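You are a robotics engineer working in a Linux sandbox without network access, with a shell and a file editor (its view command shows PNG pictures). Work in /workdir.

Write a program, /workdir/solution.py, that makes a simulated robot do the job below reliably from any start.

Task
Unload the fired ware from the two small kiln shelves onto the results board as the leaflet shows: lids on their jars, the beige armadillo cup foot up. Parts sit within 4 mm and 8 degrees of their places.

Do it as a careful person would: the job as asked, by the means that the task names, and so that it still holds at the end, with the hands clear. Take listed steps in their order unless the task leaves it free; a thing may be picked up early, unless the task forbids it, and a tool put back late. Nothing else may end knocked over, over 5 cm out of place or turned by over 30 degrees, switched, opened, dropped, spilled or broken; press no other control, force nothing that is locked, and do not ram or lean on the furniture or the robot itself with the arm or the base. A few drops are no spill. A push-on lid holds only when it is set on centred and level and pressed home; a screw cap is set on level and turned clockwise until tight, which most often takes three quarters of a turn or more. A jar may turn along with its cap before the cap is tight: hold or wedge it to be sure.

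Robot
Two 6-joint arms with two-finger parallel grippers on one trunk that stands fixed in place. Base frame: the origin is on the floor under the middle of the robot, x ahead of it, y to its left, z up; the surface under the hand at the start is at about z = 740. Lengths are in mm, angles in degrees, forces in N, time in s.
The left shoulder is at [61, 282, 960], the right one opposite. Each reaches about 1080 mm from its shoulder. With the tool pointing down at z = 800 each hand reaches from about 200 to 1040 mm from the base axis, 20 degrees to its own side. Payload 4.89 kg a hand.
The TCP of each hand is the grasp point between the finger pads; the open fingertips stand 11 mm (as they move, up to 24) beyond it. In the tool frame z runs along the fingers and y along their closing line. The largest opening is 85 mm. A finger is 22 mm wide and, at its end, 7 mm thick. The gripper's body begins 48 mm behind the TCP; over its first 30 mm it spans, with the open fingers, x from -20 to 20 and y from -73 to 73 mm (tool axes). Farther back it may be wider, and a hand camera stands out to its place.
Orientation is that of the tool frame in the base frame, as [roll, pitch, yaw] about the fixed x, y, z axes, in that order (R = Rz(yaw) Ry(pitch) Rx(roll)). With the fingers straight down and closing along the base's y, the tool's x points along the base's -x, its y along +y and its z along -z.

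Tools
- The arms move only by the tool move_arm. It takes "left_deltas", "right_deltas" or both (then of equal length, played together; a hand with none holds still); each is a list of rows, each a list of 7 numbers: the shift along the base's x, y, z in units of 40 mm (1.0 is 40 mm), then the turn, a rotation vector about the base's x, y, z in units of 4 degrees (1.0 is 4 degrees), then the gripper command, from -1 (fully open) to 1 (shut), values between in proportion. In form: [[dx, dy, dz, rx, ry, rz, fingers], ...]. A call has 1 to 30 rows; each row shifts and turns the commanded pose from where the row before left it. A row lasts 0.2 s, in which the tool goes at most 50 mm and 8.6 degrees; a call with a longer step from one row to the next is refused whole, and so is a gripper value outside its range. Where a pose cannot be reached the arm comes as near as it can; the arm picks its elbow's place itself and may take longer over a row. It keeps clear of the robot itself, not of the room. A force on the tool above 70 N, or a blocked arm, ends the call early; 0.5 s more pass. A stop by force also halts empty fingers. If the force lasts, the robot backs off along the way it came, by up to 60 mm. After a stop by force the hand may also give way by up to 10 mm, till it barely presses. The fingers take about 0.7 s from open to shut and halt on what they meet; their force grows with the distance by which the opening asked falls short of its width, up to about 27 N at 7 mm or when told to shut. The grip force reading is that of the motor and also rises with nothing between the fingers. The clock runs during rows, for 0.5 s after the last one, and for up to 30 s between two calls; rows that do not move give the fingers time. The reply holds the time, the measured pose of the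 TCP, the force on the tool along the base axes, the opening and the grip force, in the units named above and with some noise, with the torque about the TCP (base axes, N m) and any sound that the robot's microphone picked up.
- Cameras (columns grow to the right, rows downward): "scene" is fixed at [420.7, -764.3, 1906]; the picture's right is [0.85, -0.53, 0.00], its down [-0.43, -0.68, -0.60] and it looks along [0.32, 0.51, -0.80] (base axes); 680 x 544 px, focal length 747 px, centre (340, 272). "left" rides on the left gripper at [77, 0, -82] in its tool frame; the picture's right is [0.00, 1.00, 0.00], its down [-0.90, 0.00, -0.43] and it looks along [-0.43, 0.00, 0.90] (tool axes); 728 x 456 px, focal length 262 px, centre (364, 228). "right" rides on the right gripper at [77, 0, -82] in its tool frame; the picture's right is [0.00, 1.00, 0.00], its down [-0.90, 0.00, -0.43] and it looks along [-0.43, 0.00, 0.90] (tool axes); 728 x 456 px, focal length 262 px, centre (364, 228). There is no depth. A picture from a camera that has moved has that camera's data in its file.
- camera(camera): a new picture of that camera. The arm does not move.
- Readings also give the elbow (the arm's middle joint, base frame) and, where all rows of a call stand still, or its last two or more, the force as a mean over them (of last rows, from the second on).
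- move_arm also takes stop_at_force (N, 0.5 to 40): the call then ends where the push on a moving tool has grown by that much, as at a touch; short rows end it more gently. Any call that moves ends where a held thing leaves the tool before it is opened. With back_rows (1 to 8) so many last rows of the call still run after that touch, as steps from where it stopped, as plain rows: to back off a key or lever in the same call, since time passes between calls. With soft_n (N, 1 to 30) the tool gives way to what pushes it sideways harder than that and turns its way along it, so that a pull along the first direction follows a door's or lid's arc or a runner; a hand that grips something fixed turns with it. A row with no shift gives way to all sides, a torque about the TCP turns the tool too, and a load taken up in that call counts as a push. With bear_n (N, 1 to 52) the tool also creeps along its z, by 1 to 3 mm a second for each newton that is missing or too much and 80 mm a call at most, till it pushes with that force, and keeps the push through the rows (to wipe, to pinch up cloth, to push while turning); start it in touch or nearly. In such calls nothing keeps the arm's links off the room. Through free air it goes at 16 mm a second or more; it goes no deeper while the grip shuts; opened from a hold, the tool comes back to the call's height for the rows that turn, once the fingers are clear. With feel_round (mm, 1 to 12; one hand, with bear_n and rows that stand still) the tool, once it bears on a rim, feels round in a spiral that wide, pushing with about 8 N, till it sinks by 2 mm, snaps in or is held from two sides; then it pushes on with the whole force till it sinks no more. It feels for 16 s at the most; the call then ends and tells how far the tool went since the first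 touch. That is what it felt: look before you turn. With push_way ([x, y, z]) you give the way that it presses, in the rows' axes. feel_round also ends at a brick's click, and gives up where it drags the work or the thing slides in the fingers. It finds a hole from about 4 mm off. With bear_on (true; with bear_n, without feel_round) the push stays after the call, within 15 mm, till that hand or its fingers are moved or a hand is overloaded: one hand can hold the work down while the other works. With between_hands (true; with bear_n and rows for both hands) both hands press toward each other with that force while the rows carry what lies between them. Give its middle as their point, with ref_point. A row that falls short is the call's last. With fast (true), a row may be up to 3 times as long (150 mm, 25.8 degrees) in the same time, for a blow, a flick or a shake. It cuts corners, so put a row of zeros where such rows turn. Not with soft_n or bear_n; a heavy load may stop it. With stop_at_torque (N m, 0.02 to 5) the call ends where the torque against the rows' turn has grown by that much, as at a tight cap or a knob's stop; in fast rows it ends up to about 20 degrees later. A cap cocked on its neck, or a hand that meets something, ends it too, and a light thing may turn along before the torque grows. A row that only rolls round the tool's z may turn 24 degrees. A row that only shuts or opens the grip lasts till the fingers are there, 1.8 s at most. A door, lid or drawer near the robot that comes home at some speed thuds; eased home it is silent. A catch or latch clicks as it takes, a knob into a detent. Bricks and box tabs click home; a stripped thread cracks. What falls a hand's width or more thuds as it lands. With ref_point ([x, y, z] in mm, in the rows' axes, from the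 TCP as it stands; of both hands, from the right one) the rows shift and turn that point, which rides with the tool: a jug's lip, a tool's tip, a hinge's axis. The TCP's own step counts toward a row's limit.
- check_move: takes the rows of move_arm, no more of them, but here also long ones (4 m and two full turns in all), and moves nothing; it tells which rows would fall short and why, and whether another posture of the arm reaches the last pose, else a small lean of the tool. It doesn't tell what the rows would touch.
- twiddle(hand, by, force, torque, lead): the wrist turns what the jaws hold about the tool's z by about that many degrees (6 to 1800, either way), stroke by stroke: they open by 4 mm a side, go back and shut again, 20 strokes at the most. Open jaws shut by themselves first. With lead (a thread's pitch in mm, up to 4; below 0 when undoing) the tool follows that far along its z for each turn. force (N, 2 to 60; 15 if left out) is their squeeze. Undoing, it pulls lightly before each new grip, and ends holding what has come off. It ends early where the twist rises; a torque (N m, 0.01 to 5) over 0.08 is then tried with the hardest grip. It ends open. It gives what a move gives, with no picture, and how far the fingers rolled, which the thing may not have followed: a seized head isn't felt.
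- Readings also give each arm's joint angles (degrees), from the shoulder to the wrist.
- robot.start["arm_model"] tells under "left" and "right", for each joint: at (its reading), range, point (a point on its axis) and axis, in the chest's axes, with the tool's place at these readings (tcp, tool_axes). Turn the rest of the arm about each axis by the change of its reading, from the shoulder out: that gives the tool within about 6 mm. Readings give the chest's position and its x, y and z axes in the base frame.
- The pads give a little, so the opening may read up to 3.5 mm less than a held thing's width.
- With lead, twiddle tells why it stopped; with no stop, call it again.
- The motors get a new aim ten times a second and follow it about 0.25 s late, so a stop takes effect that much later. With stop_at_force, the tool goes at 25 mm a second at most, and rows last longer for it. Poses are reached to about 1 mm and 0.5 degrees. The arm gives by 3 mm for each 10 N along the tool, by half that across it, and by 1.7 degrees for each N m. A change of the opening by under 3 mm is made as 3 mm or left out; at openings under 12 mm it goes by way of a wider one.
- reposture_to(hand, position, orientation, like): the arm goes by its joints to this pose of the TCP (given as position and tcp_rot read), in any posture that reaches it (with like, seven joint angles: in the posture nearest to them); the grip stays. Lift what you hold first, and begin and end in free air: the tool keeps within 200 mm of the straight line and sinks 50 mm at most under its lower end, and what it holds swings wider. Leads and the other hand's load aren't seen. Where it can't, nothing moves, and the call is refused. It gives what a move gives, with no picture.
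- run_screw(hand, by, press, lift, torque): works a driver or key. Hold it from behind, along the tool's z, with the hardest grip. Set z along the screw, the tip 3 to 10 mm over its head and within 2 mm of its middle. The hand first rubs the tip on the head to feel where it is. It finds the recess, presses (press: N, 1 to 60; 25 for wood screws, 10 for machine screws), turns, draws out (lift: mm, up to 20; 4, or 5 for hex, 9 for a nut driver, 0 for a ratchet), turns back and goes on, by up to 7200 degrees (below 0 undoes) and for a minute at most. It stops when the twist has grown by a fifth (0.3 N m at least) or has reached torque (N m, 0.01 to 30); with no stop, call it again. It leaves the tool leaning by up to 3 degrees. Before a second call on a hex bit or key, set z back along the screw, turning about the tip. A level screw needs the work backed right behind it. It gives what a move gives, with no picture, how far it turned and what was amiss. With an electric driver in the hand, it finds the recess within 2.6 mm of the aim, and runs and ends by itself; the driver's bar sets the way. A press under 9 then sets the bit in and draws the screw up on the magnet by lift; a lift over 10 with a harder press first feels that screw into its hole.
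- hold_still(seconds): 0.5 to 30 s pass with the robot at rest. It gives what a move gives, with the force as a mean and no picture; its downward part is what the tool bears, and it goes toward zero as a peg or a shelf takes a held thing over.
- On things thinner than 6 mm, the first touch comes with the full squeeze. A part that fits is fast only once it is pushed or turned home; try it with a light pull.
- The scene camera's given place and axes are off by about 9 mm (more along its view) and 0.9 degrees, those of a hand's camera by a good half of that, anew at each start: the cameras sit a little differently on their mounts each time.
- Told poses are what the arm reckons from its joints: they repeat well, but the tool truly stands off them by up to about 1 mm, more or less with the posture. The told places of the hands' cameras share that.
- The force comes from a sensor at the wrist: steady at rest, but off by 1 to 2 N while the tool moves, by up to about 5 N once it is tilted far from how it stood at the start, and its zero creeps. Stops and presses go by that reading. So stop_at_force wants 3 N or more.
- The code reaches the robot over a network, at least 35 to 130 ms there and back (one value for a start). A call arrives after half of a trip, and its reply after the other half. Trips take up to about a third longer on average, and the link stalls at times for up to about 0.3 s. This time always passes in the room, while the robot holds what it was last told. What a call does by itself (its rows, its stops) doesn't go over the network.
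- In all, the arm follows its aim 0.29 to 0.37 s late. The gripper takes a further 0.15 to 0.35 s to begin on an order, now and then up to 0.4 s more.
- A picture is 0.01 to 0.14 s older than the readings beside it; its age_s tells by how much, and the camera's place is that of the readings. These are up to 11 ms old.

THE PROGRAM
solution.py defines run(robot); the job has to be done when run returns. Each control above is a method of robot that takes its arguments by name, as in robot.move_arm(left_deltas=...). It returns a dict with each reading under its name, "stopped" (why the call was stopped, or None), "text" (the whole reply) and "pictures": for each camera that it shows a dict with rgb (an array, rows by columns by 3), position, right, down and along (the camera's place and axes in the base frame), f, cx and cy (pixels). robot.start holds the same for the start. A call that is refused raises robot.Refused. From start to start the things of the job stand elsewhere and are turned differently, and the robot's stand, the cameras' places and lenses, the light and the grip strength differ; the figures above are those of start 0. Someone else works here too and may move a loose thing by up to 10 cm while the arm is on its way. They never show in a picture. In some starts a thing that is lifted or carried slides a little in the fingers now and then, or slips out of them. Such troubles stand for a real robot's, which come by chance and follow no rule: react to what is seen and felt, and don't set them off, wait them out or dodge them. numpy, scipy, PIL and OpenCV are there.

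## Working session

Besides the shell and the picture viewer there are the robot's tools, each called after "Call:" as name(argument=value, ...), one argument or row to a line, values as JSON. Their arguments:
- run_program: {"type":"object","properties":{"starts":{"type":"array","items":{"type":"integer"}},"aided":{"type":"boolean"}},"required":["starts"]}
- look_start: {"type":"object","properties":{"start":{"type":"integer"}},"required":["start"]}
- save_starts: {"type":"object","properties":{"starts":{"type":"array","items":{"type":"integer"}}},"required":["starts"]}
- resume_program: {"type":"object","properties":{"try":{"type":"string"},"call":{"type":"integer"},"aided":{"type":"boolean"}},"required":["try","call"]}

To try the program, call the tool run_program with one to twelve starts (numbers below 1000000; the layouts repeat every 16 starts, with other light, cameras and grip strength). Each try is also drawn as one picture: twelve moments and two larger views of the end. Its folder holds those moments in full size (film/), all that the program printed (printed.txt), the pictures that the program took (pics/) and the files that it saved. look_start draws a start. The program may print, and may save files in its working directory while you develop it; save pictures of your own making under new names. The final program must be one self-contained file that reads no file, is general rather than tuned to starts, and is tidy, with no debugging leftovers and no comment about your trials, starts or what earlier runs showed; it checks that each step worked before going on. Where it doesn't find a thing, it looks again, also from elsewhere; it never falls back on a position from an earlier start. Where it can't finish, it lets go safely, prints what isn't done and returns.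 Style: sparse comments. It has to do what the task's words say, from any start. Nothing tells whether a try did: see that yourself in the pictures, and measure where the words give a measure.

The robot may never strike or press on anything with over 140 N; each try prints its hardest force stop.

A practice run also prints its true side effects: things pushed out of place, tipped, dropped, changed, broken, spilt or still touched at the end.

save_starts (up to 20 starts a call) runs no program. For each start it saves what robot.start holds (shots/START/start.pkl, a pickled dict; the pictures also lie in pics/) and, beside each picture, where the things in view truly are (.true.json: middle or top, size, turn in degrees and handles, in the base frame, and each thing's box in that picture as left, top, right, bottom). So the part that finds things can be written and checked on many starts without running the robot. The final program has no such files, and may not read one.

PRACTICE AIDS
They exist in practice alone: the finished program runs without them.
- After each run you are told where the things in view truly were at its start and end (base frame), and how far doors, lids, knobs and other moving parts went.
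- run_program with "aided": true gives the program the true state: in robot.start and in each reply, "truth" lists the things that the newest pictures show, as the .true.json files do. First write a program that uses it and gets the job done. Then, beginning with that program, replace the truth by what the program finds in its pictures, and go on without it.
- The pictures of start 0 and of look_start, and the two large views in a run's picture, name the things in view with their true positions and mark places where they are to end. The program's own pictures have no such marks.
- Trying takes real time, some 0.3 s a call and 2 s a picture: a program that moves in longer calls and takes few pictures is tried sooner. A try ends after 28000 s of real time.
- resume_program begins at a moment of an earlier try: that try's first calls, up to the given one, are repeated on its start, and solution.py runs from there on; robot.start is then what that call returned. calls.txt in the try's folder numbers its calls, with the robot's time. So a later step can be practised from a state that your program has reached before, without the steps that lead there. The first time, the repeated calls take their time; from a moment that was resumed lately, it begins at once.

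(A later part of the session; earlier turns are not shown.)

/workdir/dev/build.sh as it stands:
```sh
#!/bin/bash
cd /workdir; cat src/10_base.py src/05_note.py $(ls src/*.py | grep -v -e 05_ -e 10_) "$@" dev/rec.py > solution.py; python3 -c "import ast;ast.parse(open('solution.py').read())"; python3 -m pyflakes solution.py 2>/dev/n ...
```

```bash
cd /workdir; cat src/50_scene.py
```

```text
FOUND = 0.45
CONE_TINT = np.array([0.04, 0.15, -0.2])


def level(pose):
    return abs(pose[1][2, 2]) > 0.9995


def freedom(shape, pose):
    """How far a resting part may be from a pose that is known roughly."""
    if not level(pose):
        return [4, 4, 1.5, 4, 4, 6]
    return [4, 4, 0.05, 0.05, 0.05, 6 if shape is PACK else 0.05]


def paleness(points, view, mask):
    """The share of the points at which the picture has the colour of the cones' lit side."""
    tints = view.tints(points, mask)
    return np.exp(-0.5 * norm((tints - CONE_TINT) / [0.05, 0.07, 0.3]) ** 2).sum() / max(len(tints), 1)


class Part:
    """A piece of ware. It rests somewhere, is held by an arm, or is lost and has no pose."""

    def __init__(self, name, shape, tint, place):
        self.name, self.shape, self.tint, self.place = name, shape, np.array(tint), place
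        self.rests = self.arm = self.grip = self.likeness = self.last_pose = self.waits_for = None
        self.missing, self.tries = False, 0

    @property
    def pose(self):
        return self.rests if self.arm is None else compose(self.arm.tool, self.grip)

    @property
    def middle(self):
        return apply(self.pose, self.shape.middle)

    def rest_at(self, pose):
        self.rests, self.arm, self.grip, self.missing = pose, None, None, False

    def lose(self):
        self.last_pose = self.pose
        self.rest_at(None)

    def hold_in(self, arm, height):
        """The pads have closed on the part at this height and have centred it between them."""
        grip = compose(inverse(arm.tool), self.pose)
        self.arm, self.grip, self.rests = arm, shifted(grip, -apply(grip, UP * height) * [0, 1, 0]), None

    def strangeness(self, pose, sights, shade):
        """How unlike this part's colour the pictures are at the pose, in standard deviations."""
        tints = np.vstack([view.tints(apply(pose, self.shape.glazed(apply(inverse(pose), view.eye))), mask)
                           for view, mask in sights])
        if len(tints) < 5:
            return 3.0
        miss, depth = np.median(tints, 0) - self.tint, norm(self.tint[:2])
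        hue = self.tint[:2] / depth
        spread = np.array([0.05 + 0.2 * depth, 0.035, max(shade, 0.5 * (self.shape is JAR))])
        return norm(np.array([miss[:2] @ hue, miss[0] * hue[1] - miss[1] * hue[0], miss[2]]) / spread)

    def match(self, pose, sights, shade=0.25):
        """How well the pictures show this part at the pose, by its edges and its colour."""
        penalty = np.interp(self.strangeness(pose, sights, shade), [0, 1.5, 7], [0, 0.03, 0.45])
        if self.shape is PACK and len(sights) > 1:  # but for the cones, its empty slot looks much like it
            pale = max(paleness(apply(pose, PACK.spine), *sight) for sight in sights)
            penalty += np.interp(pale, [0, 0.15, 0.5], [0.25, 0.1, 0])
        return scan(self.shape, pose, sights)[0] - penalty


class Relief:
    """The heights of everything on the table, grown by several margins."""

    CORNER, CELL, SIZE = np.array([300.0, -900.0]), 2.0, (500, 900)
    MARGINS = (2, 4, 6, 10, 14)

    def __init__(self, plates, clouds, give):
        ground = np.full(self.SIZE, TABLE_TOP, np.float32)
        for half, pose, top in plates:
            corners = apply(pose, np.array([(-1, -1, 0), (1, -1, 0), (1, 1, 0), (-1, 1, 0)]) * np.r_[half, 0])
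            cv2.fillConvexPoly(ground, np.column_stack(self.cells(corners)[::-1]).astype(np.int32), top)
        ware = np.zeros(self.SIZE, np.float32)
        for cloud in clouds:
            np.maximum.at(ware, self.cells(cloud), cloud[:, 2])
        self.layers = []
        for margin in self.MARGINS:
            disc = cv2.getStructuringElement(cv2.MORPH_ELLIPSE, (margin + 1,) * 2)
            self.layers.append(np.maximum(cv2.dilate(ground, disc) + 2 - give, cv2.dilate(ware, disc) + margin))

    @classmethod
    def cells(cls, points):
        index = np.clip((points[..., :2] - cls.CORNER) / cls.CELL + 0.5, 0, np.array(cls.SIZE) - 1).astype(int)
        return index[..., 0], index[..., 1]

    def lifts(self, clouds):
        """For each margin, how far each cloud of points has to rise to keep it."""
        cells = np.ravel_multi_index(self.cells(clouds), self.SIZE)
        return np.array([(layer.take(cells) - clouds[..., 2]).max(-1) for layer in self.layers])


class Scene:
    """What is known about the board, the shelves and the ware."""

    def __init__(self):
        self.board, self.leaflet, self.shelves = None, None, {}
        self.parts = {entry[0]: Part(*entry) for entry in WARE}

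    def resting(self):
        return [part for part in self.parts.values() if part.rests is not None]

    def held(self):
        return [part for part in self.parts.values() if part.arm is not None]

    def lost(self):
        return [part for part in self.parts.values() if part.pose is None]

    def plates(self):
        return [(BOARD.half, self.board, BOARD_TOP)] + [(SHELF.half + 3, pose, SHELF_TOP)
                                                        for pose in self.shelves.values()]

    def relief(self, *without, give=0):
        """The relief without these parts, and with the table, the board and the shelves lower by `give`."""
        peg = np.array([yawed(a) @ [r, 0, PEG_HEIGHT] for a in range(0, 360, 20) for r in (0, 3.5, PEG_RADIUS)])
        clouds = [apply(self.leaflet, LEAFLET_CLOUD)] + [apply(self.board, peg + [u, v, 0]) for u, v in PEGS]
        clouds += [apply(part.pose, part.shape.cloud) for part in self.resting() if part not in without]
        return Relief(self.plates(), clouds, give)

    def ground(self, points):
        heights = np.full(len(points), TABLE_TOP)
        for half, pose, top in self.plates():
            heights[(abs(apply(inverse(pose), points)[:, :2]) < half).all(1)] = top
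        return heights

    def goal(self, part):
        if part.shape is LID:
            return self.parts[part.place].pose[0] + UP * LID_SEAT, self.board[1]
        return compose(self.board, (np.array(part.place, float), turn([180 * (part.name in FOOT_UP), 0, 0])))

    def in_place(self, part):
        if part.rests is None or (part.shape is LID and not self.in_place(self.parts[part.place])):
            return False
        goal = self.goal(part)
        turned = max(angle_between(part.pose[1][:, k], goal[1][:, k]) for k in ((0, 2) if part.shape is PACK else (2,)))
        return norm(part.middle - apply(goal, part.shape.middle)) < 3.5 and turned < 6

    def strays_on(self, part):
        """The other parts that lie on this one's place."""
        outline = cKDTree(apply(self.goal(part), part.shape.cloud)[:, :2])
        return [other for other in self.resting() if other is not part and not self.in_place(other)
                and outline.query(apply(other.pose, other.shape.hull)[:, :2])[0].min() < 4]

    def covered(self, part):
        return any(lid.place == part.name and self.in_place(lid) for lid in self.resting())

    def sight(self, view, point=None):
        """The view with the mask of its pixels in which no part stands in front of this point."""
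        mask = view.free.copy()
        depth = np.inf if point is None else norm(point - view.eye) - 1
        for part in self.resting() + self.held():
            if norm(part.middle - view.eye) < depth and (part.middle - view.eye) @ view.axes[:, 2] > 45:
                view.cover(mask, apply(part.pose, part.shape.hull), 3)
        return view, mask

    def move_board(self, pose):
        """Takes a new pose of the board; what stands on it goes along."""
        pose = np.r_[pose[0][:2], BOARD_TOP], yawed(yaw_of(pose[1]))
        for part in self.resting():
            on_board = compose(inverse(self.board), part.pose)
            if (abs(on_board[0][:2]) < BOARD.half).all():
                part.rests = compose(pose, on_board)
        self.board = pose

    def follow_board(self, view):
        """Refines the board's pose from a view above it; tells whether it may still be there."""
        sight = self.sight(view)
        shown = share_shown(BOARD, self.board, *sight)
        if shown < 0.2 or (abs(apply(inverse(self.board), view.eye)[:2]) > BOARD.half + 120).any():
            return True
        pose = fit(BOARD, self.board, [sight], [1.5, 1.5, 0.01, 0.001, 0.001, 0.3], (4, 2.5, 1.5))
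        score = scan(BOARD, pose, [sight])[0] * max(1, 0.4 / shown)
        note("board %.2f shown %.2f" % (score, shown), pose[0] - self.board[0])
        if score > 0.5:
            self.move_board(pose)
        return score > 0.25

    def refit(self, part, view, span, spread=None):
        """The pose of a resting part within the span round the one known, and how well the view shows it there."""
        sights = [self.sight(view, part.middle)]
        offsets = grid(*[np.arange(-span, span + 1, 2)] * 2, [0])
        scores = scan(part.shape, part.pose, sights, offsets, 1.0) - 0.004 * norm(offsets)
        pose = fit(part.shape, shifted(part.pose, offsets[scores.argmax()]), sights,
                   spread or freedom(part.shape, part.pose), (6, 4, 3, 3))
        return pose, part.match(pose, sights, shade=0.8)

    def check_others(self, view, but=None):
        """Counts as lost those parts that the view should show clearly and does not."""
        for part in self.resting():
            near = norm(part.middle - view.eye) < 380 and view.eye[2] - part.middle[2] > 80
            if near and part is not but and not self.covered(part):
                shown = share_shown(part.shape, part.pose, *self.sight(view, part.middle))
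                if shown > 0.6:
                    score = self.refit(part, view, 4)[1]
                    note("weak", part.name, "%.2f shown %.2f" % (score, shown)) if score < 0.4 else None
                    if score < 0.22:
                        part.lose()

    def check_seating(self, views):
        """Counts as lost those parts that the views, taken together, show askew or raised."""
        for part in self.resting():
            if self.in_place(part) and not self.covered(part):
                sights = [self.sight(view, part.middle) for view in views]
                pose = fit_freely(part.shape, part.pose, sights)
                gain = scan(part.shape, pose, sights)[0] - scan(part.shape, part.pose, sights)[0]
                tilt, shift = angle_between(pose[1][:, 2], part.pose[1][:, 2]), apply(pose, part.shape.middle) - part.middle
                note("seating", part.name, "gain %.2f tilt %.1f" % (gain, tilt), shift) if gain > 0.1 or tilt > 5 else None
                if gain > 0.08 and (tilt > 6 or norm(shift) > 4):
                    part.lose()

    def peaks(self, shape, rests, spots, sights, blur):
        """The ten poses of a shape, at the spots on the ground, that the pictures show best."""
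        blocks = np.unique(spots[:, :2] // (30 + 30 * blur), axis=0, return_inverse=True)[1].ravel()
        peaks, best = [], []
        for block in range(blocks.max() + 1):
            here = spots[blocks == block]
            centre = here.mean(0)
            for rest in rests:
                scores = scan(shape, shifted(rest, centre), sights, here - centre, blur)
                peaks.append((scores.max(), shifted(rest, here[scores.argmax()])))
        for _, pose in sorted(peaks, key=lambda peak: -peak[0]):
            if len(best) < 10 and all(norm(pose[0] - other[0]) + norm(turn_of(pose[1] @ other[1].T)) / 2 > 12
                                      for other in best):
                best.append(pose)
        return best

    def standing(self, shape, spots, sights):
        """Poses in which the pictures may show a shape standing at one of the spots."""
        rests = [(np.zeros(3), yawed(a)) for a in range(0, 360 if shape is PACK else 1, 10)]
        return [fit(shape, pose, sights, freedom(shape, pose)) for pose in self.peaks(shape, rests, spots, sights, 1.0)]

    def credit(self, part, pose, sights):
        """How well the pictures show a part at a pose, less a penalty for lying deeper than anything can."""
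        skin = apply(pose, part.shape.hull)
        sunk = (self.ground(skin) - skin[:, 2]).max() - RECESS_DEPTH - 2
        return part.match(pose, sights, 0.5) - 0.02 * max(0, sunk)

    def take_best(self, found, least):
        """Gives lost parts their best poses from a list of (score, part, pose)."""
        for score, part, pose in sorted(found, key=lambda entry: -entry[0]):
            middle = apply(pose, part.shape.middle)
            free = part.pose is None and all(norm(middle - other.middle) > 22 for other in self.resting())
            note("   hunt", part.name, "%.2f" % score, middle, pose[1][:, 2]) if score > 0.4 and free else None
            if score > least and free:
                if part.shape is RING and pose[1][:, 2] @ [-0.3, 0, 1] < 0:
                    pose = compose(pose, (UP * RING.height, turn([180, 0, 0])))
                part.rest_at(pose)

    def hunt(self, spots, views, least):
        """Looks for lost parts that stand at the spots."""
        spots, sights = np.c_[spots[:, :2], self.ground(spots)], [self.sight(view) for view in views]
        poses = {shape: self.standing(shape, spots, sights) for shape in dict.fromkeys(part.shape for part in self.lost())}
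        self.take_best([(part.match(pose, sights), part, pose) for part in self.lost() for pose in poses[part.shape]], least)

    def expected(self, part):
        """Poses at which a lost part is likely to be."""
        poses = [] if part.last_pose is None or part.last_pose[0][2] > SHELF_TOP + 50 else [part.last_pose]
        if part.shape is not LID or self.parts[part.place].rests is not None:
            poses.append(self.goal(part))
        return poses

    def leads(self, part, spots, views):
        """Poses at which the pictures may show a lost part, on the ground or on another part; the likeliest first."""
        shape, spots, sights = part.shape, np.c_[spots[:, :2], self.ground(spots)], [self.sight(view) for view in views]
        starts = self.standing(shape, spots, sights)[:4] + self.peaks(shape, shape.fallen(), spots[::4], sights, 2.0)
        starts = [(pose, sights, 0) for pose in starts]
        raised = [(other.pose[0] + UP * (other.shape.height - 3), np.eye(3)) for other in self.resting()
                  if shape in (LID, RING) and other.shape in (JAR, CUP) and not self.covered(other)]
        for pose, bonus in [(pose, 0.1) for pose in self.expected(part)] + [(pose, 0) for pose in raised]:
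            if norm(spots[:, :2] - pose[0][:2]).min() < 10:
                starts.append((pose, [self.sight(view, apply(pose, shape.middle)) for view in views], bonus))
        leads = []
        for pose, sights, bonus in starts:
            pose = fit_freely(shape, pose, sights)
            leads.append((self.credit(part, pose, sights) + bonus - 0.0005 * norm((pose[0] - spots.mean(0))[:2]), pose))
        leads.sort(key=lambda lead: -lead[0])
        note("leads", [("%.2f" % score, apply(pose, shape.middle).round().tolist()) for score, pose in leads[:5]])
        return [pose for score, pose in leads if score > 0.25]

    def identify(self, part, lead, views):
        """Scores, by close views, the ways in which this or a like part may lie near the lead."""
        shape, middle = part.shape, apply(lead, part.shape.middle)
        sights = [self.sight(view, middle) for view in views]
        free = fit_anyhow(shape, lead, sights)
        likely = [pose for pose in self.expected(part) if norm(apply(pose, shape.middle) - middle) < 20]
        for position, axes in free:
            if abs(axes[2, 2]) > 0.97:
                height = self.ground(position[None])[0] + shape.height * (axes[2, 2] < 0)
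                likely.append((np.r_[position[:2], height], turn(swing(axes[:, 2], UP * axes[2, 2])) @ axes))
        options = [(pose, 0) for pose in free] + [(fit(shape, pose, sights, freedom(shape, pose)), 0.05) for pose in likely]
        return [(self.credit(other, pose, sights) + bonus, other, pose) for pose, bonus in options
                for other in self.lost() if other.shape is shape]
```

```bash
cd /workdir; sed -n 1,300p src/70_job.py
```

```text
CRUISE = 856.0
DETOUR = 3.0
EMPTY = 6.0
TRIES = 10
# A lid goes on edge first: its tilt, and the shift toward the wall and the height of its skirt's lowest point.
SCOOP = [(15, -5, 13), (15, -4, 6), (15, 0, 4.5), (7.5, 1.6, 4), (0, 1.9, 3.5), (0, 0, 2)]


class Job:
    def __init__(self, robot):
        readings = dict(robot.start)
        self.arms = {hand: Arm(robot, hand, readings) for hand in SIDE}
        self.scene = Scene()

    # Moving about

    def park(self, arm):
        if norm(arm.tool[0] - arm.rest[0]) > 10:
            self.travel(arm, arm.rest)

    def carried(self, arm):
        """Points of what the arm holds, in the tool frame, and how far it may slide down without falling."""
        for part in self.scene.held():
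            if part.arm is arm:
                return apply(part.grip, part.shape.hull), min(22, part.shape.height / 2)
        return np.zeros((1, 3)), 0

    def travel(self, arm, end, alone=True):
        """Goes up, across above everything on the way, and down."""
        if alone and end is not arm.rest:
            self.park(self.arms[OTHER[arm.hand]])
        load, slide = self.carried(arm)
        path = between(arm.hand, arm.aim, end, np.linspace(0, 1, 20 + int(norm(end[0] - arm.aim[0]) / 10)))[0]
        body = np.hstack([body_of(arm.hand, path, gripper_cloud(round(max(arm.width, arm.opening)))),
                          apply(path, load) - slide * UP])
        lifts = CRUISE - body[..., 2].min(1)
        if self.scene.leaflet is not None:
            lifts = np.maximum(lifts, self.scene.relief().lifts(body)[-1])
        height = (path[0][:, 2] + lifts).max()
        arm.go(*[shifted(pose, UP * max(0, height - pose[0][2])) for pose in (arm.aim, end)], end,
               step=36 if slide else 46)

    def view_from(self, arm, tool):
        """A picture from this pose, or from as near to it as the arm reaches."""
        inward = (arm.rest[0] - [300, 0, 0] - tool[0]) * [1, 1, 0]
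        while posture(arm.hand, tool)[0] > 795:
            tool = shifted(tool, 10 * inward / norm(inward))
        turns = [moved(tool, np.r_[0, 0, 0, 0, 0, angle], tool[0]) for angle in (0, 10, -10, 20, -20, 30, -30)]
        self.travel(arm, next((pose for pose in turns if abs(posture(arm.hand, pose)[1]) < 166
                               and posture(arm.hand, pose)[0] < 805), tool))
        return arm.look()

    # Finding things

    def find_board(self):
        for hand, x, y, z in [("right", 700, 150, 1030), ("left", 700, 150, 1030), ("right", 800, 50, 1060),
                              ("left", 620, 50, 1080)]:
            arm = self.arms[hand]
            view = self.view_from(arm, (np.array([x, y * arm.side, z], float), attitude(10 * arm.side, 25)))
            score, pose = find_plate(BOARD, [self.scene.sight(view)], np.array([810, 0, BOARD_TOP]), 220,
                                     np.arange(-135, -44, 2.5))
            note("board found %.2f" % score, pose[0], yaw_of(pose[1]))
            if score > 0.5:
                return pose
        raise Trouble("the results board was not found")

    def set_up(self):
        """Finds the board and sets up both cameras on it."""
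        board, views = self.find_board(), {}
        for hand in ("right", "left"):
            arm = self.arms[hand]
            stations = [(-130, 150, 1030, 10, 25), (-40, 20, 920, 0, 25), (-10, 40, 880, 10, 10),
                        (-20, 40, 880, 60, 0), (-40, 40, 900, 120, -15)]
            views[hand] = [self.view_from(arm, (np.array([board[0][0] + x, board[0][1] + y * arm.side, z]),
                                                attitude(heading * arm.side, lean)))
                           for x, y, z, heading, lean in stations]
        board, mounts = calibrate(board, views)
        note("set up", [round(float(scan(BOARD, board, [(view, view.free)])[0]), 2) for hand in views for view in views[hand]])
        if min(scan(BOARD, board, [(view, view.free)])[0] for hand in views for view in views[hand]) < 0.4:
            raise Trouble("the cameras do not agree on the board")
        self.scene.board = board
        wood = apply(board, grid(np.arange(-190, 191, 10), np.arange(-100, 101, 10), [0]))
        for hand, arm in self.arms.items():
            arm.mount = mounts[hand]
            arm.white = np.median(np.vstack([view.colours(wood, view.free) for view in views[hand]]), 0) / BOARD_COLOUR

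    def find_leaflet(self):
        """Finds the leaflet's stand. If it does not show, the hands keep clear of the space behind the board."""
        behind = compose(self.scene.board, (np.array([0, 145, TABLE_TOP - BOARD_TOP]), np.eye(3)))
        for hand, y in (("left", 120), ("left", 0), ("right", -120)):
            view = self.view_from(self.arms[hand], (np.array([720, behind[0][1] + y, 1020]), attitude(0, 65)))
            score, pose = find_plate(LEAFLET, [(view, view.free)], behind[0] + [80, 0, 0], 180, np.arange(-129, -50, 3))
            note("leaflet %.2f" % score, pose[0], yaw_of(pose[1]))
            if score > 0.55:
                return pose
        return behind

    def look_round(self, arm, point):
        views = [self.view_from(arm, viewpoint(point + UP * 20, attitude(heading * arm.side, lean), 310))
                 for heading, lean in ((30, 32), (60, 10), (90, -12))]
        for view in views:
            self.scene.check_others(view)
        return views

    def survey_shelf(self, arm):
        """Finds the shelf on this arm's side and the ware on it."""
        centre = np.array([840, self.scene.board[0][1] + 360 * arm.side, SHELF_TOP])
        for heading, lean in ((20, 25), (60, 10), (0, 35)):
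            view = self.view_from(arm, viewpoint(centre, attitude(heading * arm.side, lean), 400))
            score, pose = find_plate(SHELF, [self.scene.sight(view)], centre, 170, np.arange(-135, -44, 3))
            note("shelf %.2f" % score, pose[0], yaw_of(pose[1]))
            if score > 0.5:
                views = self.look_round(arm, pose[0])
                pose = fit(SHELF, pose, [(view, view.free) for view in views], [5, 5, 0.01, 0.001, 0.001, 2], (5, 3, 2))
                self.scene.shelves[arm.hand] = np.r_[pose[0][:2], SHELF_TOP], pose[1]
                for least in (0.6, FOUND):
                    self.scene.hunt(apply(pose, grid(np.arange(-99, 100, 3), np.arange(-150, 151, 3), [0])), views, least)
                return

    def look_closely(self, arm, point):
        """Pictures of a point from as many sides as the hand can get to."""
        relief, views = self.scene.relief(), []
        for heading in range(0, 360, 90):
            line = attitude(heading * arm.side, 32)[:, 2]
            tools = viewpoint(point, turn(np.outer(range(0, 360, 10), line)) @ turn(swing(SIGHT, line)), 240)
            tools = shifted(tools, UP * np.maximum(CRUISE + 35 - tools[0][:, 2:], 0))
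            costs = rate(arm.hand, tools, arm.opening, relief)
            if costs.min() < np.inf:
                views.append(self.view_from(arm, one_of(tools, costs.argmin())))
        return views

    def comb(self, part, place, tried, found):
        """Looks round a place for a lost part, and then closely at what might be it."""
        arm = self.arms["left" if place[1] > self.scene.board[0][1] / 2 else "right"]
        place, spots = np.r_[place[:2], SHELF_TOP], grid(*[np.arange(-168, 169, 3)] * 2, [0])
        views, spots = self.look_round(arm, place), place + spots[norm(spots) < 170]
        self.scene.hunt(spots, views, 0.68)
        enough = len(tried) + 3
        for lead in self.scene.leads(part, spots, views) if part.pose is None else []:
            middle = apply(lead, part.shape.middle)
            if part.pose is None and len(tried) < enough and all(norm(middle - other) > 20 for other in tried):
                tried.append(middle)
                note("inspect", middle)
                close = self.look_closely(arm, middle)
                found += self.scene.identify(part, lead, close + views[:max(0, 3 - len(close))])
                self.scene.take_best(found, 0.48)

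    def search(self, part):
        """Looks for a lost part round where it last was, and then on the shelves and all over the table."""
        note("SEARCH", part.name, part.last_pose and part.last_pose[0])
        for hand, arm in self.arms.items():
            if hand not in self.scene.shelves:
                self.survey_shelf(arm)
        shelves, tried, found = [pose[0] for pose in self.scene.shelves.values()], [], []
        places = shelves + list(grid([930, 700], self.scene.board[0][1] + np.arange(-480, 481, 240), [SHELF_TOP]))
        if part.last_pose is not None:
            places = sorted(places + [part.last_pose[0]], key=lambda place: norm((place - part.last_pose[0])[:2]))
        for place in places:
            if part.pose is None:
                self.comb(part, place, tried, found)
        self.scene.take_best([entry for entry in found if entry[1] is part], 0.36)
        part.missing = part.pose is None

    def follow_grip(self, part):
        """Looks at how a held part lies in the fingers, and gives the picture."""
        if part.arm.width < EMPTY:
            raise Slip("it has slipped")
        view = part.arm.look()
        pose, score = part.likeness.follow(part.pose, view)
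        note("grip %.2f" % score, (apply(pose, part.shape.middle) - part.middle) @ view.tool[1], swing(part.pose[1][:, 2], pose[1][:, 2]) @ view.tool[1])
        if score > 0.35:
            part.grip = compose(inverse(view.tool), pose)
        return view

    def look(self, arm, part):
        """A picture that checks the grip, the board and the ware round this part."""
        view = self.follow_grip(part) if part.arm is arm else arm.look()
        if not self.scene.follow_board(view):
            self.scene.move_board(self.find_board())
            raise Trouble("the board has moved")
        self.scene.check_others(view, part)
        return view

    # Choosing a way

    def benches(self, part, relief, axes):
        """Free places, the roomiest first, on which a part can wait turned like this."""
        spots = np.vstack([apply(self.scene.board, np.array([[52.0, -80, 0]]))] + [
            apply(pose, grid(np.arange(-60, 61, 30), np.arange(-108, 109, 27), [0])) for pose in self.scene.shelves.values()])
        others = [other.middle for other in self.scene.resting() if other is not part] + [np.zeros(3)]
        room = np.minimum(cKDTree(others).query(spots)[0], 110) - spots[:, 0] / 20
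        offset = -axes @ part.shape.middle * [1, 1, 0] - UP * (part.shape.skin @ axes[2]).min()
        poses = []
        for spot in spots[np.argsort(-room)] + offset:
            if all(norm(spot - pose[0]) > 85 for pose in poses):
                if relief.lifts(apply((spot, axes), part.shape.hull))[2] < 8.5:
                    poses.append((spot, axes))
        return poses

    def stations(self, part, relief, ways):
        """The part's own place, and benches on which it is turned in each of these ways."""
        result = [Station(self.scene.goal(part), False, costs_at(part.shape, self.scene.goal(part), relief), 0.0)]
        for axes in ways:
            nearer = list(result)
            for pose in self.benches(part, relief, axes):
                here = costs_at(part.shape, pose, relief)
                result.append(Station(pose, True, here, best_transfer(part.shape, here, nearer).cost + DETOUR))
        return result

    def route(self, part, *without, give=0):
        """The best first grasp for a resting part, and the stations to go on to; None if it is to be handed over."""
        shape, relief, goal = part.shape, self.scene.relief(part, *without), self.scene.goal(part)
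        start = costs_at(shape, part.pose, self.scene.relief(part, *without, give=give), PLAY - give)
        lying = min(shape.fallen(), key=lambda pose: abs(pose[1][2, 2]))[1]
        for ways, enough in (([], DETOUR + 2), ([goal[1]], np.inf)):
            stations = self.stations(part, relief, ways)
            way = best_transfer(shape, start, stations)
            if way.cost < enough:
                return way, stations
        if part.pose[1][:, 2] @ goal[1][:, 2] < -0.5:
            slanted = [np.array([0 if 30 <= slant(grasps) <= 35 else np.inf]) for grasps in grasps_of(shape)]
            way = best_transfer(shape, start, [Station(None, True, dict.fromkeys(SIDE, slanted), 0.0)])
            if way.cost < np.inf:
                return way, None
        if any(np.isfinite(costs).any() for hand in SIDE for costs in start[hand]):
            stations = self.stations(part, relief, [goal[1]] + [yawed(a) @ lying for a in range(0, 360, 60)])
        return best_transfer(shape, start, stations), stations

    def move_away(self, other, part):
        """Moves another part onto a bench far from this one and its place, if it can be grasped."""
        relief, places = self.scene.relief(other), np.array([part.middle, self.scene.goal(part)[0]])
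        stations = [Station(pose, True, costs_at(other.shape, pose, relief), 0.0)
                    for pose in self.benches(other, relief, other.pose[1]) if norm(places - pose[0]).min() > 135]
        way = best_transfer(other.shape, costs_at(other.shape, other.pose, relief), stations)
        if way.cost < np.inf:
            note("CLEAR", other.name)
            other.waits_for, part.waits_for = part, None
            self.pick(other, way)
            self.land(other, stations)
        return way.cost < np.inf

    def clear_way(self, part, give):
        """Moves away a neighbour that keeps the hands from a part or from its place; tells whether there was one."""
        places = np.array([part.middle, self.scene.goal(part)[0]])
        distances = {other: norm(places[:1 if self.scene.in_place(other) else 2] - other.middle).min()
                     for other in self.scene.resting() if other is not part and other.name != part.place}
        near = sorted((other for other in distances if distances[other] < 130),
                      key=lambda other: distances[other] - other.shape.height / 2 + 40 * self.scene.in_place(other))
        if np.isinf(self.route(part, *near, give=give)[0].cost):
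            return False
        loose = [other for other in near if not self.scene.covered(other)]
        decisive = (other for other in loose if self.route(part, other, give=give)[0].cost < np.inf)
        return any(self.move_away(other, part) for other in chain(decisive, loose))

    # Picking and placing

    def pick(self, part, way, play=PLAY):
        arm = self.arms[way.hand]
        arm.opening = way.grip.width + play
        tool = compose(part.pose, way.grasp)
        tips = apply(tool, UP * tip_length(arm.opening))[2]
        rise = max(45, apply(part.pose, part.shape.hull)[:, 2].max() + 22 - tips)
        self.travel(arm, shifted(tool, UP * rise))
        pose, score = self.scene.refit(part, self.look(arm, part), 8)
        drift = norm(apply(pose, part.shape.middle) - part.middle)
        note("pick", part.name, "%.2f" % score, pose[0], pose[0] - part.pose[0])
        if score < (0.3 if drift < 3 else FOUND):
            part.lose()
            raise Trouble("it is not where it was")
        part.rest_at(pose)
        if drift > 5:
            raise Trouble("it has moved")
        tool = compose(pose, way.grasp)
        if drift > 1.5:
            arm.go(shifted(tool, UP * rise))
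        touched = arm.feel(tool, force=5)
        if touched and arm.tool[0][2] - tool[0][2] < 5.5:
            note("short by", arm.tool[0] - tool[0])
            touched = False
            arm.rise(1.5)
        if not touched:
            arm.set_fingers(0)
        note("width", touched, arm.width, arm.read("contact_force"))
        if touched or abs(arm.width - way.grip.width) > 5:
            arm.set_fingers(way.grip.width + play)
            part.lose()
            arm.rise(rise)
            raise Trouble("the fingers touched something on their way down" if touched else "the fingers missed it")
        part.hold_in(arm, way.grip.height)
        part.likeness = Likeness(part.shape, part.pose, arm.look(), way.grip.height)
        arm.rise(20, step=12)

    def hand_over(self, part, stations):
        """The hand that has the part holds it out, and the other takes it from the far end."""
        giver, taker = part.arm, self.arms[OTHER[part.arm.hand]]
        onward = np.min([[costs.min() + station.later for costs in station.costs[taker.hand]] for station in stations], 0)
        for _ in range(3):
            planned = apply(part.grip, part.shape.middle)
```

```bash
cd /workdir; sed -n 301,560p src/70_job.py; cat dev/rec.py
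```

```text
            meeting = best_meeting(giver.hand, part.shape, part.grip, giver.width, onward,
                                   apply(self.scene.board, np.array([0.0, -60, 0])), self.scene.relief())
            if meeting.giver is None:
                raise Trouble("there is no room to turn it over")
            note("meeting %.1f" % meeting.cost, meeting.giver[0], meeting.giver[1][:, 2])
            self.travel(giver, meeting.giver)
            self.follow_grip(part)
            if norm(apply(part.grip, part.shape.middle) - planned) < 3:
                break
        taker.opening = meeting.grip.width + PLAY

        def taking(back):
            return compose(part.pose, compose(meeting.grasp, (-back * UP, np.eye(3))))

        self.travel(taker, taking(75), alone=False)
        self.follow_grip(part)
        touched = taker.feel(taking(40), taking(0), force=6)
        if not touched:
            taker.set_fingers(0)
        note("taken", touched, taker.width, taker.read("contact_force"), giver.read("contact_force"))
        taken = not touched and abs(taker.width - meeting.grip.width) < 5
        leaver = giver if taken else taker
        if taken:
            part.hold_in(taker, meeting.grip.height)
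        leaver.set_fingers(max(leaver.width, meeting.grip.width * (not taken)) + PLAY)
        leaver.go(compose(leaver.aim, (-75 * UP, np.eye(3))))
        self.park(leaver)
        if not taken:
            raise Trouble("the other hand missed it")
        part.likeness = Likeness(part.shape, part.pose, taker.look(), meeting.grip.height)

    def scoop(self, lid, tool, relief):
        """Tool poses that dip one edge of the lid into its jar, slide it to the wall and level it."""
        ways = []
        for side in (1, -1):
            toward = side * np.cross(tool[1][:, 1], UP)
            edge = compose(tool, lid.grip)[0] + SKIRT_RADIUS * toward
            ways.append([moved(tool, np.r_[shift * toward + height * UP, tilt * np.cross(UP, toward)], edge)
                         for tilt, shift, height in SCOOP])
        return min(ways, key=lambda way: rate(lid.arm.hand, stacked(way[2:3]), lid.arm.width, relief)[0])

    def find_mouth(self, jar, view):
        if jar.rests is not None:
            if share_shown(JAR, jar.pose, *self.scene.sight(view, jar.middle)) < 0.3:
                return None
            pose, score = self.scene.refit(jar, view, 4)
            note("jar %.2f" % score, pose[0], pose[0] - jar.pose[0])
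            if score > 0.3:
                return jar.rest_at(pose)
            jar.lose()
        raise Trouble("its jar is not in its place")

    def best_station(self, part, stations):
        """The station on which a held part is best set down, after the tool's pose there."""
        relief = self.scene.relief()
        options = [(*best_landing(part, station.pose, relief), station) for station in stations]
        tool, cost, station = min(options, key=lambda option: option[1] + option[2].later, default=(None, np.inf, None))
        if np.isinf(cost) or np.isinf(station.later):
            raise Trouble("it cannot be set down as it is held")
        note("landing", part.name, station.pose[0] if station.bench else "goal", "%.1f" % cost)
        return tool, station

    def land(self, part, stations):
        tool, station = self.best_station(part, stations)
        self.set_down(part, tool, station.pose if station.bench else None)

    def set_down(self, part, tool, bench):
        """Sets a held part on a bench, or else on its place, with the tool about at this pose."""
        arm, scene = part.arm, self.scene
        entry = PEG_HEIGHT if bench or part.shape is RING else RECESS_DEPTH
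        on_jar = part.shape is LID and not bench

        def aim(rise):
            if on_jar and scene.parts[part.place].rests is None:
                raise Trouble("its jar is not in its place")
            target, held = bench or scene.goal(part), compose(tool, part.grip)
            axes = target[1] if part.shape is PACK else turn(swing(held[1][:, 2], target[1][:, 2])) @ held[1]
            return compose((target[0] + UP * rise, axes), inverse(part.grip))

        load, slide = self.carried(arm)
        high = max(CRUISE + slide - apply(tool, load)[:, 2].min(), entry + 30)
        if on_jar:
            self.travel(arm, shifted(aim(high), 50 * np.cross(tool[1][:, 1], UP)))
            self.find_mouth(scene.parts[part.place], self.look(arm, part))
        self.travel(arm, aim(high))
        self.look(arm, part)
        for _ in range(2):
            for _ in range(3):
                relief = scene.relief()
                if not bench and np.isinf(rate(arm.hand, stacked([aim(1.5)]), arm.width + PLAY - 4, relief)[0]):
                    raise Trouble("it has shifted too far in the fingers")
                arm.go(aim(entry + 8), step=20)
                self.look(arm, part)
                if norm(aim(entry + 8)[0] - arm.aim[0]) < 2.5:
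                    break
            way = self.scoop(part, aim(0), relief) if on_jar else [aim(entry + 4)]
            touched = arm.feel(*way, aim(-15 if bench else -4), force=4)
            gap = arm.tool[0][2] - aim(0)[0][2]
            note("down", touched, "gap %.1f" % gap, arm.read("contact_force"), arm.width)
            if arm.width < EMPTY:
                raise Slip("it has slipped")
            if gap < 3.5 or bench:
                return self.let_go(part, compose(aim(0), part.grip), sure=abs(gap) < (2.2 if on_jar else 4.5))
            arm.rise(8)
        raise Trouble("it does not go home")

    def let_go(self, part, pose, sure):
        """Opens the fingers, lifts them clear and looks at how the part has come to rest."""
        arm = part.arm
        arm.set_fingers(arm.width + PLAY)
        part.rest_at(pose)
        arm.rise(55)
        view = self.look(arm, part)
        seen, score = self.scene.refit(part, view, 4, [3, 3, 2, 3, 3, 3])
        note("placed", part.name, "%.2f" % score, apply(seen, part.shape.middle) - part.middle, "tilt %.1f" % angle_between(seen[1][:, 2], pose[1][:, 2]))
        if not sure or score < 0.35 or angle_between(seen[1][:, 2], pose[1][:, 2]) > 7:
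            part.lose()
        else:
            part.rest_at(self.scene.refit(part, view, 4)[0])

    def leave(self, part):
        """Gives up a part that has slipped, unless the fingers have caught it again in the air."""
        arm = part.arm
        arm.set_fingers(0)
        note("after slip", arm.width, arm.tool[0])
        if arm.width > EMPTY:
            if not arm.feel(shifted(arm.aim, -8 * UP), force=3):
                return
            arm.set_fingers(arm.width + PLAY)
        part.lose()
        arm.rise(55)
        arm.opening = 85.0

    def lay_bys(self, part):
        """Benches to empty the hand on: upright or foot up if it can be, else with the part turned as it is."""
        relief = self.scene.relief()
        ways = (self.scene.board[1], 0), (turn([180, 0, 0]), 5), (part.pose[1], 20)
        return [Station(pose, True, None, later) for axes, later in ways for pose in self.benches(part, relief, axes)]

    # The job

    def carry(self, part, way, stations, play):
        self.pick(part, way, play)
        if stations is None:
            stations = self.stations(part, self.scene.relief(), [self.scene.goal(part)[1]])
            self.hand_over(part, stations)
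        self.land(part, stations)

    def advance(self, part):
        """Brings a part to its place, or to a bench on the way there."""
        for other in self.scene.lost():
            if other.pose is None and not other.missing:
                self.search(other)
        if part.pose is None or (part.shape is LID and not self.scene.in_place(self.scene.parts[part.place])):
            part.tries = TRIES
        elif strays := self.scene.strays_on(part):
            if not self.move_away(strays[0], part):
                part.waits_for, strays[0].waits_for = strays[0], None
        elif part is self.due():
            for give in (0, 3.5, 7):  # in a tight spot the fingers open less and may stop short of their depth
                way, stations = self.route(part, give=give)
                note("way", part.name, way.hand, "%.1f" % way.cost, stations and len(stations), "give %.1f" % give if give else "")
                if way.cost < np.inf:
                    return self.carry(part, way, stations, PLAY - give)
                if self.clear_way(part, give):
                    return None
            part.tries = TRIES
            raise Trouble("there is no room to grasp it")

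    def undone(self):
        return [part for part in self.scene.parts.values() if not self.scene.in_place(part)]

    def due(self):
        """The part in a hand, or else the first in the leaflet's order still to be tried, or the one it waits for."""
        open_parts = [part for part in self.undone() if part.tries < TRIES]
        part = next(iter(self.scene.held() + open_parts), None)
        for _ in open_parts:
            if part.arm is None and part.waits_for in open_parts:
                part = part.waits_for
        return part

    def work(self):
        slipped = False
        while part := self.due():
            note("=====", part.name, self.arms["left"].readings["t"])
            try:
                if part.arm is None:
                    self.advance(part)
                elif slipped or part.arm.width < EMPTY:
                    self.leave(part)
                else:
                    self.land(part, self.lay_bys(part))
                slipped = False
            except FAULTS as fault:
                note("TROUBLE", str(fault) if isinstance(fault, Trouble) else __import__("traceback").format_exc())
                print(f"{part.name}: {fault}")
                slipped = isinstance(fault, Slip)
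            part.tries += 1
            if part.arm and part.tries > TRIES + 4:
                raise Trouble(f"the {part.name} cannot be set down")

    def review(self):
        views = []
        for arm in self.arms.values():
            half = self.scene.board[0] + [0, 90 * arm.side, 30]
            for heading, lean in ((20, 10), (-10, 45)):
                views.append(self.view_from(arm, viewpoint(half, attitude(heading * arm.side, lean), 260)))
                self.scene.check_others(views[-1])
        self.scene.check_seating(views)

    def survey(self):
        for attempts_left in (2, 1, 0):
            try:
                self.park(self.arms["left"])
                self.set_up()
                self.scene.leaflet = self.find_leaflet()
                for arm in self.arms.values():
                    self.survey_shelf(arm)
                return
            except FAULTS as fault:
                note("TROUBLE", repr(fault))
                if not attempts_left:
                    raise
                print(f"Looking again: {fault}")

    def do(self):
        self.survey()
        for _ in range(3):
            for part in self.undone():
                part.tries, part.missing, part.waits_for = 0, False, None
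            if self.undone():
                self.work()
                self.review()

    def withdraw(self, arm):
        """Lowers what the hand still holds onto a bench, lets go, and takes the hand clear."""
        for part in self.scene.held():
            if part.arm is arm:
                tool = self.best_station(part, self.lay_bys(part))[0]
                self.travel(arm, shifted(tool, 45 * UP))
                arm.feel(shifted(tool, -15 * UP), force=4)
                arm.set_fingers(arm.width + PLAY)
                part.lose()
                arm.rise(55)
        self.park(arm)


def run(robot):
    job = Job(robot)
    for step in (job.do, *(partial(job.withdraw, arm) for arm in job.arms.values())):
        try:
            step()
        except FAULTS as fault:
            note("TROUBLE", __import__("traceback").format_exc())
            print(f"Stopped: {fault}")
    undone = [part.name for part in job.undone()]
    print("Not done: " + ", ".join(undone) if undone else "All the ware is in its place.")


_run = run


def run(robot):
    import pickle, traceback, time
    log = []

    def slim(r):
        r = dict(r)
        if r.get('pictures'):
            r['pictures'] = {c: {**p, 'rgb': cv2.imencode('.png', p['rgb'])[1]} for c, p in r['pictures'].items()}
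        return r

    class Rec:
        start, Refused = robot.start, robot.Refused

        def __getattr__(self, name):
            def call(**kw):
                if len(log) > 1000 or time.time() - t0 > 4000:
                    raise RuntimeError('dev cap')
                r = getattr(robot, name)(**kw)
                log.append((name, kw, slim(r)))
                if name == 'camera':
                    note('  [%d pic %s]' % (len(log), kw['camera']))
                else:
                    extra = [l for l in r.get('text', '').splitlines() if not __import__('re').match(
                        r'(left_|right_|t:|chest|(left|right) joints allow|hardest press)', l) and 'force on the tool changed' not in l]
                    if extra:
                        note('  [%d TEXT %s]' % (len(log), extra))
                        print('  [%d %s]' % (len(log), str(extra)[:160])) if extra != ['heard: thud'] else None
                return r
            return call
    np.set_printoptions(suppress=True)
    t0 = time.time()
    try:
        _run(Rec())
    except Exception:
        traceback.print_exc(file=__import__('sys').stdout)
    print('calls', len(log), 'real', round(time.time() - t0))
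    pickle.dump((slim(robot.start), log), open('log.pkl', 'wb'))
    open('notes.txt', 'w').write('\n'.join(NOTES) + '\n')
```

```bash
cd /workdir; dev/build.sh; cp -r src tmp/src_v6; df -h /workdir | tail -1; du -sh runs
```

```text
1758 solution.py
/dev/vda        252G   16G   66G  20% /
13G	runs
```

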